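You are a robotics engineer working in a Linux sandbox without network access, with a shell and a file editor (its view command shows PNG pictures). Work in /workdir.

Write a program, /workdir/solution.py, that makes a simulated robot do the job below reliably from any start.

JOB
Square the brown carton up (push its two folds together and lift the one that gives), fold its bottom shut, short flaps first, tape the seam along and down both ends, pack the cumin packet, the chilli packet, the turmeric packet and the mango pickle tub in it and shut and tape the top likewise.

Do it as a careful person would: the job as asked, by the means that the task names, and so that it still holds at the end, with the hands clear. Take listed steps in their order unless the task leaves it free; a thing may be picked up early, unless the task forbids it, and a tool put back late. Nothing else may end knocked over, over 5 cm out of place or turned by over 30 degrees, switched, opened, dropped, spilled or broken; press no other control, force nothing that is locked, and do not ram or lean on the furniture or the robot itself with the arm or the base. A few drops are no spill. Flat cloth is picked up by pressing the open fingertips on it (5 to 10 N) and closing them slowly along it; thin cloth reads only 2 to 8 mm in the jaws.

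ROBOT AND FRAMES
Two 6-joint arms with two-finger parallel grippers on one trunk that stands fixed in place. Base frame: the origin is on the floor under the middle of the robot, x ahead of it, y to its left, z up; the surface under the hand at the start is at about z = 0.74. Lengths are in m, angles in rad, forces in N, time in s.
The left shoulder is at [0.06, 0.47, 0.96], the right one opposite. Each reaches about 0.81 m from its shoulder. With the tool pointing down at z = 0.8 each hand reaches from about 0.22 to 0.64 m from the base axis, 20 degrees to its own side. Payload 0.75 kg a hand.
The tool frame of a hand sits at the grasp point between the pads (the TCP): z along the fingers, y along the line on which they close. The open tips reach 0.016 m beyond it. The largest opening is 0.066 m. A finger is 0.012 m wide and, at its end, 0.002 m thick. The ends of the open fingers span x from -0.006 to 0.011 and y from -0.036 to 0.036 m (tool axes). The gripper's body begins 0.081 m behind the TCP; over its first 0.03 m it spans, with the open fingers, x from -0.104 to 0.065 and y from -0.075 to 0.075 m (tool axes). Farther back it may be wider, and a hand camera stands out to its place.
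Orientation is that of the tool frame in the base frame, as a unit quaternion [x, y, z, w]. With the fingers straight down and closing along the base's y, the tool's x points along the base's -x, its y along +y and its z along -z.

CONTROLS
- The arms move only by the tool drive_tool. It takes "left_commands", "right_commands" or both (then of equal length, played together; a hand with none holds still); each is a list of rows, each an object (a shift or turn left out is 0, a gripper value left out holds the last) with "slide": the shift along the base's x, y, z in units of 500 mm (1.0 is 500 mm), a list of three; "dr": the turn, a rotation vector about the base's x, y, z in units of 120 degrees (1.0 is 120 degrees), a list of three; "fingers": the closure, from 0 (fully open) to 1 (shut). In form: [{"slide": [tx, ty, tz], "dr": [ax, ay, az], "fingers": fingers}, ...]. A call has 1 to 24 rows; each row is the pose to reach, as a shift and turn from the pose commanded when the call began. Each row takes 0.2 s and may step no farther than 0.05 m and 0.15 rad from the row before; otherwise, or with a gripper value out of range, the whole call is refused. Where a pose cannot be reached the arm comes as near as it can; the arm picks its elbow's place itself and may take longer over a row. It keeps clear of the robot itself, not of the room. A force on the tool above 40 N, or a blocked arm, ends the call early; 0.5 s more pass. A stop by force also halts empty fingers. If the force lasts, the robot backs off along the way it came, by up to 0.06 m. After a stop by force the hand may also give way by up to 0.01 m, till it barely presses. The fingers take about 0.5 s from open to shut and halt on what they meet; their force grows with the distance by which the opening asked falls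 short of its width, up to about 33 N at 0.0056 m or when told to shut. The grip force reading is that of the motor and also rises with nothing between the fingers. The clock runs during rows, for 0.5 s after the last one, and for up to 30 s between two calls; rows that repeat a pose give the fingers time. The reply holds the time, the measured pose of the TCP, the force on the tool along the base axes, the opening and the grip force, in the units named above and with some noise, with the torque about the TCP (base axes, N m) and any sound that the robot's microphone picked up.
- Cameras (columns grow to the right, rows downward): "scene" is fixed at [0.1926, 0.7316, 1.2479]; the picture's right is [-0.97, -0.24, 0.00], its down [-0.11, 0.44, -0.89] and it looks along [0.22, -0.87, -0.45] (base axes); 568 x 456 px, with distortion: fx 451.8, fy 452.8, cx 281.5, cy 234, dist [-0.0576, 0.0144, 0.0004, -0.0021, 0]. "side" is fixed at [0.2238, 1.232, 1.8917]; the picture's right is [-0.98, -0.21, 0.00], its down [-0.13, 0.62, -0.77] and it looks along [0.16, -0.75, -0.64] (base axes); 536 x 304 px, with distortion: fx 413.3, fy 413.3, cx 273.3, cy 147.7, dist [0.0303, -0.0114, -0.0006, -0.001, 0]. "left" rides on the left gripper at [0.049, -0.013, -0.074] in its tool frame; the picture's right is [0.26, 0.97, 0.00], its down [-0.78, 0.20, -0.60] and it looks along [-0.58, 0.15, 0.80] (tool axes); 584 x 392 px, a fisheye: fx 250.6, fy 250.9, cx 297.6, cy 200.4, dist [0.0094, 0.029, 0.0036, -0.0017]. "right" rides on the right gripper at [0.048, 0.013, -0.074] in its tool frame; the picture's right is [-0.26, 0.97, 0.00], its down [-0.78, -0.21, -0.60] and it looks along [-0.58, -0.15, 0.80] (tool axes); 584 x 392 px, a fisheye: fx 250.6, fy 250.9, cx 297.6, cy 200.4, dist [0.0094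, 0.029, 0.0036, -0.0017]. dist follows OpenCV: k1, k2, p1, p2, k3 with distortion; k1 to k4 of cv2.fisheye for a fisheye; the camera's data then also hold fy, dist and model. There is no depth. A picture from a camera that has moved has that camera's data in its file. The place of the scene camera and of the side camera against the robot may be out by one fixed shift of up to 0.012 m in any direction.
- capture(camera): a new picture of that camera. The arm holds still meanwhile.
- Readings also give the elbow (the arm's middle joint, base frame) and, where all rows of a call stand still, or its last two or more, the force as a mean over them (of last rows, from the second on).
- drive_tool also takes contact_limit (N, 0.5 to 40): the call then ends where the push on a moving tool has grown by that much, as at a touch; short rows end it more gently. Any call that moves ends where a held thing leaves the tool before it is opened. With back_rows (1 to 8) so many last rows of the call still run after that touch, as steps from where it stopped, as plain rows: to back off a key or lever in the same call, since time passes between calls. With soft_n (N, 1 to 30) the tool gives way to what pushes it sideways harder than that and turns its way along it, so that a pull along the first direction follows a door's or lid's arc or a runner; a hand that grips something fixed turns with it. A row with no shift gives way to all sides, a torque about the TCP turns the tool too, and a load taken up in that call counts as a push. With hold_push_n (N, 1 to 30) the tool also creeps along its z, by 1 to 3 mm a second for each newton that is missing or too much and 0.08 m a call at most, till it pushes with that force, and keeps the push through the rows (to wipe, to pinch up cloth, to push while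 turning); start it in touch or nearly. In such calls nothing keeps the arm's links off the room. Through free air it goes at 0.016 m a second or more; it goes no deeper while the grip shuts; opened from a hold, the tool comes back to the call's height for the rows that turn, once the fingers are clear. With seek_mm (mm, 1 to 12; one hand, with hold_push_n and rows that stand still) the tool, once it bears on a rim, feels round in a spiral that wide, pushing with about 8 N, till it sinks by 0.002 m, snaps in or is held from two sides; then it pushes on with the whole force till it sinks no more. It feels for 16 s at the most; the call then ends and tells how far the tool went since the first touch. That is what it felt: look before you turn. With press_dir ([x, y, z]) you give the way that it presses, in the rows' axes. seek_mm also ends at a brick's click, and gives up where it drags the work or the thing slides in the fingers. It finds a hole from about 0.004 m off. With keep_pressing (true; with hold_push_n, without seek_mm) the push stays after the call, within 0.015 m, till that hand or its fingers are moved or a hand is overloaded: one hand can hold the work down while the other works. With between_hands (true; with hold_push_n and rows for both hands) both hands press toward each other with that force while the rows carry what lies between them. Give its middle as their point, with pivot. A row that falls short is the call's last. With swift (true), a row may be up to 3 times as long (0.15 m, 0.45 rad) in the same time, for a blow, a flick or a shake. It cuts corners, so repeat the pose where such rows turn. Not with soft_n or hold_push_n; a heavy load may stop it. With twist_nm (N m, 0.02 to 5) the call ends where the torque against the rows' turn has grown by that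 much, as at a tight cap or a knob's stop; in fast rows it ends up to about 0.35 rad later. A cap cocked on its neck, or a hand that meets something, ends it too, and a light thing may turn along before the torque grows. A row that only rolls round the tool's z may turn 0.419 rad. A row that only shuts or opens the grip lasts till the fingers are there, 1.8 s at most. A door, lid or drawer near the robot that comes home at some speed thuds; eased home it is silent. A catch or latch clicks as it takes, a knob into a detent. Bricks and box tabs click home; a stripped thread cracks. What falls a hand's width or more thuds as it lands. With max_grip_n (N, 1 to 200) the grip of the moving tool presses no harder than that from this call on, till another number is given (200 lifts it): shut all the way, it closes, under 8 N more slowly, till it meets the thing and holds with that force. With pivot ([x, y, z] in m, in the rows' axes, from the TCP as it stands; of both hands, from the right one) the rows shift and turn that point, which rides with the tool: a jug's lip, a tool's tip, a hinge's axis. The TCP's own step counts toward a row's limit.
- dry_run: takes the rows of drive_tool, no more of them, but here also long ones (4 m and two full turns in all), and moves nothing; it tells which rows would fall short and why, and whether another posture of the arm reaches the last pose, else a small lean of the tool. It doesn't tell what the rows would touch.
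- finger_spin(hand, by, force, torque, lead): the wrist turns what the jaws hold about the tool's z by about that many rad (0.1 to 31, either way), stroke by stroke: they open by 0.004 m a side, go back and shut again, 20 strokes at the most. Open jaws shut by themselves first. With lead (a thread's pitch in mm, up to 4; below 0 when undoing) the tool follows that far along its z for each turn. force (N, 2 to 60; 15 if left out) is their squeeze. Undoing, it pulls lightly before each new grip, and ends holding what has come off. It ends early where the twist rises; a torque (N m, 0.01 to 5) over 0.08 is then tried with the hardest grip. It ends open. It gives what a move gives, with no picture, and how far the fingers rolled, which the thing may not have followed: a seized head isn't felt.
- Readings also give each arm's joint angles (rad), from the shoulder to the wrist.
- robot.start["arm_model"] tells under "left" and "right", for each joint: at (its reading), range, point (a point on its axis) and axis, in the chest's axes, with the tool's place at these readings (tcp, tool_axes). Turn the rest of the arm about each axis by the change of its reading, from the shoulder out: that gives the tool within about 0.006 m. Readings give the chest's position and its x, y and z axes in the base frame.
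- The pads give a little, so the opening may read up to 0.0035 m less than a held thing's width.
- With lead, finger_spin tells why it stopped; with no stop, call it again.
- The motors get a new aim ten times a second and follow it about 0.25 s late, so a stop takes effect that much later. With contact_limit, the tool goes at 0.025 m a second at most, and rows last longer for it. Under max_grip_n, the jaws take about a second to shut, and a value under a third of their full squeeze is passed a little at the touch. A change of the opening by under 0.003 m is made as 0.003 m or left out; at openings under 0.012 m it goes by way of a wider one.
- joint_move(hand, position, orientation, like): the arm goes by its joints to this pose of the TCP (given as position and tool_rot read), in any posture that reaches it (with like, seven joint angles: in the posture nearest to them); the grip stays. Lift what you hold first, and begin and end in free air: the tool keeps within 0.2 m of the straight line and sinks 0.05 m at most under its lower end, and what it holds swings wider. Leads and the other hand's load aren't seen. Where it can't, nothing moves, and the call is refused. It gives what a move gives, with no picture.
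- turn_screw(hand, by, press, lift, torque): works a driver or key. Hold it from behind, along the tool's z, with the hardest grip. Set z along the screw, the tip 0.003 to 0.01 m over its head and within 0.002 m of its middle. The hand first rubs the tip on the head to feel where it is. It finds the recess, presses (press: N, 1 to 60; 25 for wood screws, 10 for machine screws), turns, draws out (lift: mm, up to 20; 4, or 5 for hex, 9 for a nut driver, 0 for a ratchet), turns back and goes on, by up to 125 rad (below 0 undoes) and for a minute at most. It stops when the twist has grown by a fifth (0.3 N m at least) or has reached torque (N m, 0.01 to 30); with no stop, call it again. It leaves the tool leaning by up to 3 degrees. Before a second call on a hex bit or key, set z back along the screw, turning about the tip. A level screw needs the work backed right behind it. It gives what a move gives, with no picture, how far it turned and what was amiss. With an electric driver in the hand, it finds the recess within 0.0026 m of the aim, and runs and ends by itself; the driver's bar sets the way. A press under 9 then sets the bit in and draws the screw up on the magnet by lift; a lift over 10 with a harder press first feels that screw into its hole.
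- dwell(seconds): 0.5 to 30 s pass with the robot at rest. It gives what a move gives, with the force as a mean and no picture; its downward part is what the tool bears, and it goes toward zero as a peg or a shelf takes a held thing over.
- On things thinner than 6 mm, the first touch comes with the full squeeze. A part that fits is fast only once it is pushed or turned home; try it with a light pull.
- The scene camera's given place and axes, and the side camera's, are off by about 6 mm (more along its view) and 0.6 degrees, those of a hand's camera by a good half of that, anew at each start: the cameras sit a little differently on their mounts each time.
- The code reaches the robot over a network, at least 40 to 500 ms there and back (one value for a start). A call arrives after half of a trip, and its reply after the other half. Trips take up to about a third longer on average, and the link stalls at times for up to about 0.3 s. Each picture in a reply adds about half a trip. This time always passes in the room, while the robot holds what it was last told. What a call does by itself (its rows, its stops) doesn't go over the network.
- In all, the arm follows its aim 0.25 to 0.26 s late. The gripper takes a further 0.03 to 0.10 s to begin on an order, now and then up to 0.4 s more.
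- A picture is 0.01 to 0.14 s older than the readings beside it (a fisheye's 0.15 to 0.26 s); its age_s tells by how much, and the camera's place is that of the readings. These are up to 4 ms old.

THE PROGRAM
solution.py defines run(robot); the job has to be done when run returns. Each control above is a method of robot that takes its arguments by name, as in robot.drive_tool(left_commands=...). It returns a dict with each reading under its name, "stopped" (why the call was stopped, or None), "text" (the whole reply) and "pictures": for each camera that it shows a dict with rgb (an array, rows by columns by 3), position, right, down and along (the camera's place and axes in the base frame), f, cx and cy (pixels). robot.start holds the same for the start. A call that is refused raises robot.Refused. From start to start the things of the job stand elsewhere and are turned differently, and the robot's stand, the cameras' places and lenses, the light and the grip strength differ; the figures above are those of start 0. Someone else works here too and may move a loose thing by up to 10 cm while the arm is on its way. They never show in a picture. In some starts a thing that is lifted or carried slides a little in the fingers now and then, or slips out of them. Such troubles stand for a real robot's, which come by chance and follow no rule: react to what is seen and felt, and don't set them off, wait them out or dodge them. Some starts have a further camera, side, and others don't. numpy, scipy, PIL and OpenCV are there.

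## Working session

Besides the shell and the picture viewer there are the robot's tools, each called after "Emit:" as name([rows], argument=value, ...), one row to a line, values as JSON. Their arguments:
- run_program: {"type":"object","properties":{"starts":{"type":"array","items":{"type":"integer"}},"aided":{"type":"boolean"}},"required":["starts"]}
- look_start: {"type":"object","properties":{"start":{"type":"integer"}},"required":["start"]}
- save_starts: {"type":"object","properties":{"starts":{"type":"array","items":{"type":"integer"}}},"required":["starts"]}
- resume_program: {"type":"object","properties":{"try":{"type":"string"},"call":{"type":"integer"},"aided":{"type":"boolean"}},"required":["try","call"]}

Start 0 reads:
time_s: 0.0
left_position: [0.3637, 0.2051, 1.0088]
left_tool_rot: [0.002, 1.0, 0.006, -0.008]
left_force: [0.6, -0.7, -0.2]
left_ft_torque: [0.01, -0.04, 0.0]
left_opening: 0.0661
left_gripper_force: 0.1
left_joint angles: [0.717, 0.169, 0.0, 1.525, 0.002, 1.468, 0.712]
left_elbow: [0.1419, 0.3982, 1.246]
right_position: [0.3265, -0.1343, 0.9919]
right_tool_rot: [-0.002, 1.0, -0.009, -0.004]
right_force: [-0.7, 0.2, 0.8]
right_ft_torque: [-0.05, -0.01, 0.02]
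right_opening: 0.0661
right_gripper_force: 0.1
right_joint angles: [0.901, 0.264, 0.0, 1.45, -0.003, 1.449, 0.899]
right_elbow: [0.1437, -0.3639, 1.234]
chest position: [-0.0001, -0.0001, 0.96]
chest axes: [[1.0, 0.0, 0.0], [0.0, 1.0, 0.0], [0.0, 0.0, 1.0]]
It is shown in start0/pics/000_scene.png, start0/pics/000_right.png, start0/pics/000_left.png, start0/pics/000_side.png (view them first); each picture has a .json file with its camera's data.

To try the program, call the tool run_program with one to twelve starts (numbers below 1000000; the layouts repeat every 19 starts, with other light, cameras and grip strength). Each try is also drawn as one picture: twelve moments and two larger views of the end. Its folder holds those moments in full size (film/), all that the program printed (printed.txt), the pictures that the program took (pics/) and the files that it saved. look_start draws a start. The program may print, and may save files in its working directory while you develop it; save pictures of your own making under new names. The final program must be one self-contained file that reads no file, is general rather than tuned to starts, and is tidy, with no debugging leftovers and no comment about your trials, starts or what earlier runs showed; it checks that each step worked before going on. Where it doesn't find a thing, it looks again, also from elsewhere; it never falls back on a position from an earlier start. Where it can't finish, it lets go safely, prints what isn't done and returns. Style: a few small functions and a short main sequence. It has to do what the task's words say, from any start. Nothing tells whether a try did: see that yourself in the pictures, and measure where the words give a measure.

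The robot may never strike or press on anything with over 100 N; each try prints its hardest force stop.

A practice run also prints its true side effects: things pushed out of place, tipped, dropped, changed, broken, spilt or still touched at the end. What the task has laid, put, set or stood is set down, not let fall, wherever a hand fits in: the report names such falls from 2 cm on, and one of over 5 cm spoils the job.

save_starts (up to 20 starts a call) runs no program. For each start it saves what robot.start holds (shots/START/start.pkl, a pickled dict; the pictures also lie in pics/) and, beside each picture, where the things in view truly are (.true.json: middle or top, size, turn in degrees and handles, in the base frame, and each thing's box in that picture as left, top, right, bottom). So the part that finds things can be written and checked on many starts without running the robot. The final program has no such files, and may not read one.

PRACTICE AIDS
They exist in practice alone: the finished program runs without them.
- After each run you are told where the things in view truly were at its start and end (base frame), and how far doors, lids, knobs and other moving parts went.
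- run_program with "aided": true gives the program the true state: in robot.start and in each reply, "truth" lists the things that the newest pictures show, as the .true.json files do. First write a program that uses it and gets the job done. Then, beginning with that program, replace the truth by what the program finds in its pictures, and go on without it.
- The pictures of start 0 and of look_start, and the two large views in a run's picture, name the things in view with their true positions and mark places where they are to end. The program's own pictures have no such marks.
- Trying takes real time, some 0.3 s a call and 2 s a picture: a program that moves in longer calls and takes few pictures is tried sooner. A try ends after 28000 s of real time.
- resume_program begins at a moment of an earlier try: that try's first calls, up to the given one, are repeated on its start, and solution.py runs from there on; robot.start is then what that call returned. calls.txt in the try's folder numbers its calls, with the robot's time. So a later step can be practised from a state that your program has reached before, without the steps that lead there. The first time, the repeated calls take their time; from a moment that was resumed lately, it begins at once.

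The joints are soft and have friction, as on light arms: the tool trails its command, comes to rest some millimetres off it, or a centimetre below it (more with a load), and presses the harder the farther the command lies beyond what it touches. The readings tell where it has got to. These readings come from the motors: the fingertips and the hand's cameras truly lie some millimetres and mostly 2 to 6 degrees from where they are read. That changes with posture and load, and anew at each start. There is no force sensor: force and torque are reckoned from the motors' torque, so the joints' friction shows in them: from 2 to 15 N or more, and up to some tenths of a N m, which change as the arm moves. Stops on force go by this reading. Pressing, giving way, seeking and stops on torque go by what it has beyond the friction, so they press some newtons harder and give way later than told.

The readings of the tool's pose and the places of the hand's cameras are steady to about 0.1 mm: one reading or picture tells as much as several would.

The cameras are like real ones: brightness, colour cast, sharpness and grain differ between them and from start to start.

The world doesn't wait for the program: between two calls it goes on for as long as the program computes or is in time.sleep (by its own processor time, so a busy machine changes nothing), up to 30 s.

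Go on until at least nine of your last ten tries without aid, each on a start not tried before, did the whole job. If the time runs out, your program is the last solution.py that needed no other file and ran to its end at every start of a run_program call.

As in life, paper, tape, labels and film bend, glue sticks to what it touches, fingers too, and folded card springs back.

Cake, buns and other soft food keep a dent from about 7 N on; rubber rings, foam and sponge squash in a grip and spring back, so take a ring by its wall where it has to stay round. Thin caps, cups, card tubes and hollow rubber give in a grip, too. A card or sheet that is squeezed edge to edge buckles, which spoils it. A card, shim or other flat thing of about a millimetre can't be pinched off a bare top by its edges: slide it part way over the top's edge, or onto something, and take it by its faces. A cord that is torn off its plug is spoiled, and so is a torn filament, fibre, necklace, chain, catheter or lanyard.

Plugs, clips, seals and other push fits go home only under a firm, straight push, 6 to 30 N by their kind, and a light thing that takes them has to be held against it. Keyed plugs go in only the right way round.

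```bash
cd /workdir; ls -laR . | head -60; nproc; free -g; python3 -V
```

```text
.:
total 16
drwxr-xr-x  4 agent agent 4096 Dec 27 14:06 .
drwxr-xr-x 22 root  root  4096 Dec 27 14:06 ..
drwxr-xr-x  2 agent agent 4096 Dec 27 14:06 pics
drwxr-xr-x  3 agent agent 4096 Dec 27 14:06 start0

./pics:
total 8
drwxr-xr-x 2 agent agent 4096 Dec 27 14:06 .
drwxr-xr-x 4 agent agent 4096 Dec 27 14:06 ..

./start0:
total 12
drwxr-xr-x 3 agent agent 4096 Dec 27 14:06 .
drwxr-xr-x 4 agent agent 4096 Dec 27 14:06 ..
drwxr-xr-x 2 agent agent 4096 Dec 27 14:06 pics

./start0/pics:
total 1300
drwxr-xr-x 2 agent agent   4096 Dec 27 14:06 .
drwxr-xr-x 3 agent agent   4096 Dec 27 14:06 ..
-rw-r--r-- 1 agent agent    273 Jan  1  1970 000_left.json
-rw-r--r-- 1 agent agent 348241 Jan  1  1970 000_left.png
-rw-r--r-- 1 agent agent    273 Jan  1  1970 000_right.json
-rw-r--r-- 1 agent agent 350507 Jan  1  1970 000_right.png
-rw-r--r-- 1 agent agent    278 Jan  1  1970 000_scene.json
-rw-r--r-- 1 agent agent 337493 Jan  1  1970 000_scene.png
-rw-r--r-- 1 agent agent    276 Jan  1  1970 000_side.json
-rw-r--r-- 1 agent agent 261341 Jan  1  1970 000_side.png
2
               total        used        free      shared  buff/cache   available
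Mem:               3           0           3           0           0           3
Swap:              0           0           0
Python 3.13.15
```

View /workdir/start0/pics/000_scene.png

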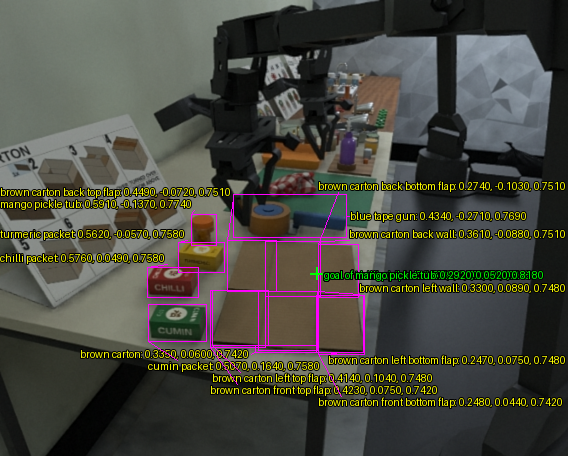

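View /workdir/start0/pics/000_right.png

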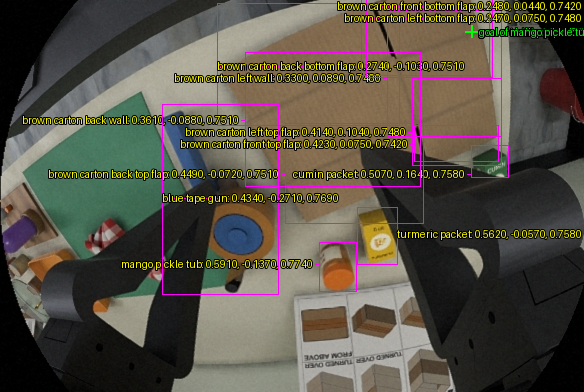

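View /workdir/start0/pics/000_left.png

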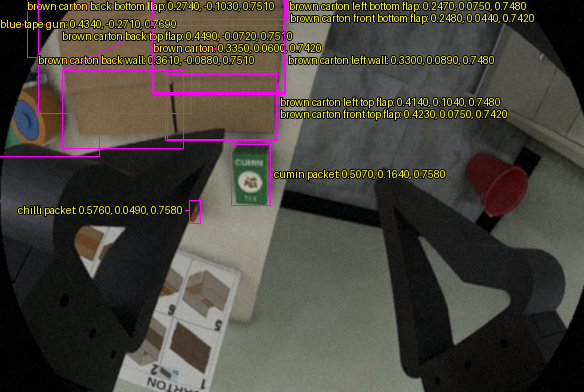

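View /workdir/start0/pics/000_side.png

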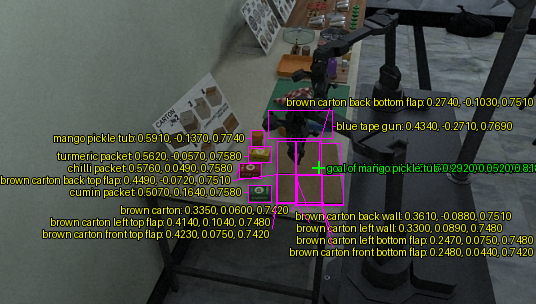

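Emit:
save_starts(starts=[0,1,2,3,4,5,6,7,8,9,10,11,12,13,14,15,16,17,18])

```text
shots/0: start.pkl, pics/000_scene.true.json, pics/000_right.true.json, pics/000_left.true.json, pics/000_side.true.json
shots/1: start.pkl, pics/000_scene.true.json, pics/000_right.true.json, pics/000_left.true.json, pics/000_side.true.json
shots/2: start.pkl, pics/000_scene.true.json, pics/000_right.true.json, pics/000_left.true.json, pics/000_side.true.json
shots/3: start.pkl, pics/000_scene.true.json, pics/000_right.true.json, pics/000_left.true.json, pics/000_side.true.json
shots/4: start.pkl, pics/000_scene.true.json, pics/000_right.true.json, pics/000_left.true.json, pics/000_side.true.json
shots/5: start.pkl, pics/000_scene.true.json, pics/000_right.true.json, pics/000_left.true.json, pics/000_side.true.json
shots/6: start.pkl, pics/000_scene.true.json, pics/000_right.true.json, pics/000_left.true.json, pics/000_side.true.json
shots/7: start.pkl, pics/000_scene.true.json, pics/000_right.true.json, pics/000_left.true.json, pics/000_side.true.json
shots/8: start.pkl, pics/000_scene.true.json, pics/000_right.true.json, pics/000_left.true.json, pics/000_side.true.json
shots/9: start.pkl, pics/000_scene.true.json, pics/000_right.true.json, pics/000_left.true.json, pics/000_side.true.json
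shots/10: start.pkl, pics/000_scene.true.json, pics/000_right.true.json, pics/000_left.true.json, pics/000_side.true.json
shots/11: start.pkl, pics/000_scene.true.json, pics/000_right.true.json, pics/000_left.true.json, pics/000_side.true.json
shots/12: start.pkl, pics/000_scene.true.json, pics/000_right.true.json, pics/000_left.true.json, pics/000_side.true.json
shots/13: start.pkl, pics/000_scene.true.json, pics/000_right.true.json, pics/000_left.true.json, pics/000_side.true.json
shots/14: start.pkl, pics/000_scene.true.json, pics/000_right.true.json, pics/000_left.true.json, pics/000_side.true.json
shots/15: start.pkl, pics/000_scene.true.json, pics/000_right.true.json, pics/000_left.true.json, pics/000_side.true.json
shots/16: start.pkl, pics/000_scene.true.json, pics/000_right.true.json, pics/000_left.true.json, pics/000_side.true.json
shots/17: start.pkl, pics/000_scene.true.json, pics/000_right.true.json, pics/000_left.true.json, pics/000_side.true.json
shots/18: start.pkl, pics/000_scene.true.json, pics/000_right.true.json, pics/000_left.true.json, pics/000_side.true.json
```

```bash
cd /workdir; ls -R shots | head -40; cat start0/pics/*.json; pip list 2>/dev/null
```

```text
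shots:
0
1
10
11
12
13
14
15
16
17
18
2
3
4
5
6
7
8
9

shots/0:
pics
start.pkl

shots/0/pics:
000_left.json
000_left.png
000_left.true.json
000_right.json
000_right.png
000_right.true.json
000_scene.json
000_scene.png
000_scene.true.json
000_side.json
000_side.png
000_side.true.json

shots/1:
{"position": [0.3158, 0.1911, 1.0824], "right": [-0.2522, 0.9676, 0.0161], "down": [0.7856, 0.1951, 0.5872], "along": [0.5651, 0.1607, -0.8093], "f": 250.6, "cx": 297.6, "cy": 200.4, "fy": 250.9, "dist": [0.0094, 0.029, 0.0036, -0.0017], "model": "fisheye", "age_s": 0.184}{"position": [0.278, -0.121, 1.0666], "right": [0.2529, 0.9673, -0.0189], "down": [0.782, -0.1929, 0.5926], "along": [0.5696, -0.1647, -0.8052], "f": 250.6, "cx": 297.6, "cy": 200.4, "fy": 250.9, "dist": [0.0094, 0.029, 0.0036, -0.0017], "model": "fisheye", "age_s": 0.208}{"position": [0.1926, 0.7316, 1.2479], "right": [-0.9704, -0.2413, 0.0], "down": [-0.1082, 0.4351, -0.8939], "along": [0.2157, -0.8674, -0.4483], "f": 451.8, "cx": 281.5, "cy": 234.0, "fy": 452.8, "dist": [-0.0576, 0.0144, 0.0004, -0.0021, 0], "model": "radial", "age_s": 0.086}{"position": [0.2238, 1.232, 1.8917], "right": [-0.9778, -0.2096, 0.0], "down": [-0.1337, 0.624, -0.7699], "along": [0.1613, -0.7528, -0.6382], "f": 413.3, "cx": 273.3, "cy": 147.7, "fy": 413.3, "dist": [0.0303, -0.0114, -0.0006, -0.001, 0], "model": "radial", "age_s": 0.062}
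```

```bash
cd /workdir; python3 -c "
import json,pickle
d=json.load(open('shots/0/pics/000_scene.true.json'))
print(type(d))
for x in (d if isinstance(d,list) else d.items()): print(x)
s=pickle.load(open('shots/0/start.pkl','rb'))
for k,v in s.items():
    if k=='pictures':
        for c,p in v.items(): print(c,{a:(b if a!='rgb' else b.shape) for a,b in p.items()})
    else: print(k,v)
"; python3 -c "
import numpy,scipy,cv2,PIL;print(numpy.__version__,scipy.__version__,cv2.__version__,PIL.__version__)
import importlib
for m in ['matplotlib','mujoco','torch','sklearn','skimage','numba']:
    try: importlib.import_module(m);print(m,'ok')
    except Exception as e: print(m,'no')
"; which gcc g++ cc
```

```text
<class 'dict'>
('time_s', 0.0)
('things', [{'name': 'brown carton', 'centre': [0.335, 0.06, 0.742], 'size': [0.21, 0.101, 0.004], 'yaw': -80.0, 'tilt': 0, 'foot_top_z': [0.74, 0.743], 'box': [255, 345, 318, 352]}, {'name': 'cumin packet', 'centre': [0.507, 0.164, 0.758], 'size': [0.048, 0.085, 0.036], 'yaw': 101.0, 'tilt': 0, 'foot_top_z': [0.74, 0.776], 'box': [148, 304, 206, 341]}, {'name': 'brown carton inside', 'top': [0.292, 0.052, 0.818], 'size': [0.198, 0.138], 'yaw': -80.0}, {'name': 'chilli packet', 'centre': [0.576, 0.049, 0.758], 'size': [0.048, 0.085, 0.036], 'yaw': -79.0, 'tilt': 0, 'foot_top_z': [0.74, 0.776], 'box': [147, 267, 198, 297]}, {'name': 'turmeric packet', 'centre': [0.562, -0.057, 0.758], 'size': [0.048, 0.085, 0.036], 'yaw': -89.0, 'tilt': 0, 'foot_top_z': [0.74, 0.776], 'box': [178, 242, 224, 272]}, {'name': 'mango pickle tub', 'centre': [0.591, -0.137, 0.774], 'size': [0.052, 0.052, 0.068], 'yaw': -7.0, 'tilt': 0, 'foot_top_z': [0.74, 0.808], 'box': [191, 214, 216, 245]}, {'name': 'brown carton back bottom flap', 'centre': [0.274, -0.103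, 0.751], 'handles': [[0.251, -0.142, 0.751]], 'moves': 'turns', 'axis': [0.17, -0.98, 0.0], 'pivot': [0.312, -0.097, 0.751], 'now': 0.0, 'shut_open': [90.0, 0.0], 'box': [318, 244, 358, 297]}, {'name': 'brown carton back wall', 'centre': [0.361, -0.088, 0.751], 'moves': 'turns', 'axis': [-0.98, -0.17, 0.0], 'pivot': [0.38, -0.191, 0.749], 'now': 178.0, 'shut_open': [90.0, 0.0], 'box': [265, 241, 320, 296]}, {'name': 'brown carton back top flap', 'centre': [0.449, -0.072, 0.751], 'handles': [[0.478, -0.067, 0.751]], 'moves': 'turns', 'axis': [-0.17, 0.98, 0.0], 'pivot': [0.411, -0.079, 0.751], 'now': 0.0, 'shut_open': [90.0, 0.0], 'box': [227, 240, 276, 291]}, {'name': 'brown carton left top flap', 'centre': [0.414, 0.104, 0.748], 'handles': [[0.443, 0.109, 0.748]], 'moves': 'turns', 'axis': [-0.17, 0.98, -0.03], 'pivot': [0.376, 0.098, 0.748], 'now': 0.0, 'shut_open': [90.0, 0.0], 'box': [212, 290, 268, 345]}, {'name': 'brown carton left wall', 'centre': [0.33, 0.089, 0.748], 'moves': 'turns', 'axis': [-0.98, -0.17, 0.0], 'pivot': [0.343, 0.016, 0.749], 'now': 2.0, 'shut_open': [90.0, 0.0], 'box': [258, 291, 317, 350]}, {'name': 'blue tape gun', 'centre': [0.434, -0.271, 0.769], 'size': [0.307, 0.125, 0.058], 'yaw': 0.0, 'tilt': 0, 'foot_top_z': [0.74, 0.798], 'handles': [[0.34, -0.289, 0.769]], 'box': [233, 194, 346, 237]}, {'name': 'brown carton front top flap', 'centre': [0.423, 0.075, 0.742], 'handles': [[0.452, 0.08, 0.742]], 'moves': 'turns', 'axis': [0.17, -0.98, 0.0], 'pivot': [0.385, 0.069, 0.742], 'now': 0.0, 'shut_open': [90.0, 0.0], 'box': [210, 290, 265, 347]}, {'name': 'brown carton left bottom flap', 'centre': [0.247, 0.075, 0.748], 'handles': [[0.221, 0.046, 0.749]], 'moves': 'turns', 'axis': [0.17, -0.98, 0.03], 'pivot': [0.284, 0.081, 0.748], 'now': 0.0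, 'shut_open': [90.0, 0.0], 'box': [316, 295, 363, 352]}, {'name': 'brown carton front bottom flap', 'centre': [0.248, 0.044, 0.742], 'handles': [[0.213, 0.073, 0.742]], 'moves': 'turns', 'axis': [-0.17, 0.98, 0.0], 'pivot': [0.286, 0.051, 0.742], 'now': 0.0, 'shut_open': [90.0, 0.0], 'box': [318, 295, 364, 354]}])
stopped None
text time_s: 0.0
left_position: [0.3637, 0.2051, 1.0088]
left_tool_rot: [0.002, 1.0, 0.006, -0.008]
left_force: [0.6, -0.7, -0.2]
left_ft_torque: [0.01, -0.04, 0.0]
left_opening: 0.0661
left_gripper_force: 0.1
left_joint angles: [0.717, 0.169, 0.0, 1.525, 0.002, 1.468, 0.712]
left_elbow: [0.1419, 0.3982, 1.246]
right_position: [0.3265, -0.1343, 0.9919]
right_tool_rot: [-0.002, 1.0, -0.009, -0.004]
right_force: [-0.7, 0.2, 0.8]
right_ft_torque: [-0.05, -0.01, 0.02]
right_opening: 0.0661
right_gripper_force: 0.1
right_joint angles: [0.901, 0.264, 0.0, 1.45, -0.003, 1.449, 0.899]
right_elbow: [0.1437, -0.3639, 1.234]
chest position: [-0.0001, -0.0001, 0.96]
chest axes: [[1.0, 0.0, 0.0], [0.0, 1.0, 0.0], [0.0, 0.0, 1.0]]
time_s 0.0
left_position [0.3637, 0.2051, 1.0088]
left_tool_rot [0.002, 1.0, 0.006, -0.008]
left_force [0.6, -0.7, -0.2]
left_ft_torque [0.01, -0.04, 0.0]
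left_opening 0.0661
left_gripper_force 0.1
left_joint angles [0.717, 0.169, 0.0, 1.525, 0.002, 1.468, 0.712]
left_elbow [0.1419, 0.3982, 1.246]
right_position [0.3265, -0.1343, 0.9919]
right_tool_rot [-0.002, 1.0, -0.009, -0.004]
right_force [-0.7, 0.2, 0.8]
right_ft_torque [-0.05, -0.01, 0.02]
right_opening 0.0661
right_gripper_force 0.1
right_joint angles [0.901, 0.264, 0.0, 1.45, -0.003, 1.449, 0.899]
right_elbow [0.1437, -0.3639, 1.234]
chest position [-0.0001, -0.0001, 0.96]
chest axes [[1.0, 0.0, 0.0], [0.0, 1.0, 0.0], [0.0, 0.0, 1.0]]
scene {'position': array([0.1926, 0.7316, 1.2479]), 'right': array([-0.9704, -0.2413,  0.    ]), 'down': array([-0.1082,  0.4351, -0.8939]), 'along': array([ 0.2157, -0.8674, -0.4483]), 'f': 451.8, 'cx': 281.5, 'cy': 234.0, 'fy': 452.8, 'dist': array([-0.0576,  0.0144,  0.0004, -0.0021,  0.    ]), 'model': 'radial', 'age_s': 0.086, 'rgb': (456, 568, 3)}
right {'position': array([ 0.278 , -0.121 ,  1.0666]), 'right': array([ 0.2529,  0.9673, -0.0189]), 'down': array([ 0.782 , -0.1929,  0.5926]), 'along': array([ 0.5696, -0.1647, -0.8052]), 'f': 250.6, 'cx': 297.6, 'cy': 200.4, 'fy': 250.9, 'dist': array([ 0.0094,  0.029 ,  0.0036, -0.0017]), 'model': 'fisheye', 'age_s': 0.208, 'rgb': (392, 584, 3)}
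left {'position': array([0.3158, 0.1911, 1.0824]), 'right': array([-0.2522,  0.9676,  0.0161]), 'down': array([0.7856, 0.1951, 0.5872]), 'along': array([ 0.5651,  0.1607, -0.8093]), 'f': 250.6, 'cx': 297.6, 'cy': 200.4, 'fy': 250.9, 'dist': array([ 0.0094,  0.029 ,  0.0036, -0.0017]), 'model': 'fisheye', 'age_s': 0.184, 'rgb': (392, 584, 3)}
side {'position': array([0.2238, 1.232 , 1.8917]), 'right': array([-0.9778, -0.2096,  0.    ]), 'down': array([-0.1337,  0.624 , -0.7699]), 'along': array([ 0.1613, -0.7528, -0.6382]), 'f': 413.3, 'cx': 273.3, 'cy': 147.7, 'fy': 413.3, 'dist': array([ 0.0303, -0.0114, -0.0006, -0.001 ,  0.    ]), 'model': 'radial', 'age_s': 0.062, 'rgb': (304, 536, 3)}
arm_model {'left': {'at': [0.71733, 0.16947, 0.0, 1.52507, 0.00105, 1.4673, 0.71209], 'range': [[-3.05433, 3.05433], [-1.81514, 1.22173], [0.0, 0.0], [0.03491, 3.10669], [-3.05433, 3.05433], [-1.8326, 2.19911], [-3.05433, 3.05433]], 'point': [[0.06, 0.47, -0.048], [0.06, 0.47, 0.0], [0.06, 0.47, 0.0], [0.1423, 0.3982, 0.2857], [0.2919, 0.2677, 0.261], [0.3667, 0.2025, 0.2486], [0.365, 0.2038, 0.1439]], 'axis': [[0.0, 0.0, -1.0], [0.6574, 0.7536, 0.0], [0.0, 0.0, 0.0], [0.6574, 0.7536, 0.0], [-0.7478, 0.6523, 0.1234], [0.6573, 0.7537, -0.001], [0.016, -0.0126, 0.9998]], 'slides': [False, False, False, False, False, False, False], 'tcp': [0.3636, 0.205, 0.0489], 'tool_axes': [[-0.9999, 0.0042, 0.0152], [0.0044, 0.9999, 0.0125], [-0.0152, 0.0126, -0.9998]]}, 'right': {'at': [0.90146, 0.26354, 0.0, 1.44967, -0.00262, 1.4481, 0.89815], 'range': [[-3.05433, 3.05433], [-1.81514, 1.22173], [0.0, 0.0], [0.03491, 3.10669], [-3.05433, 3.05433], [-1.8326, 2.19911], [-3.05433, 3.05433]], 'point': [[0.06, -0.47, -0.048], [0.06, -0.47, 0.0], [0.06, -0.47, 0.0], [0.1442, -0.3636, 0.2741], [0.267, -0.2084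, 0.2458], [0.3284, -0.1308, 0.2316], [0.3274, -0.1325, 0.1268]], 'axis': [[0.0, 0.0, 1.0], [-0.7842, 0.6205, 0.0], [0.0, 0.0, 0.0], [-0.7842, 0.6205, 0.0], [0.6143, 0.7762, -0.1419], [-0.7844, 0.6202, -0.0026], [-0.0101, -0.017, -0.9998]], 'slides': [False, False, False, False, False, False, False], 'tcp': [0.3265, -0.1342, 0.0319], 'tool_axes': [[-1.0, -0.0027, 0.0094], [-0.0029, 0.9999, -0.017], [-0.0093, -0.017, -0.9998]]}}
2.3.5 1.16.1 4.12.0 12.3.0
matplotlib no
mujoco ok
torch no
sklearn no
skimage no
numba nowhich: no gcc in (/usr/local/sbin:/usr/local/bin:/usr/sbin:/usr/bin:/sbin:/bin)
which: no g++ in (/usr/local/sbin:/usr/local/bin:/usr/sbin:/usr/bin:/sbin:/bin)
which: no cc in (/usr/local/sbin:/usr/local/bin:/usr/sbin:/usr/bin:/sbin:/bin)
```

```bash
cd /workdir; mkdir -p tmp; python3 -c "
from PIL import Image
im=Image.open('shots/0/pics/000_scene.png'); im.resize((im.width*2,im.height*2),Image.LANCZOS).save('tmp/a.png')
im=Image.open('shots/0/pics/000_right.png'); im.resize((im.width*2,im.height*2),Image.LANCZOS).save('tmp/b.png')
"
```

```text
(no output)
```

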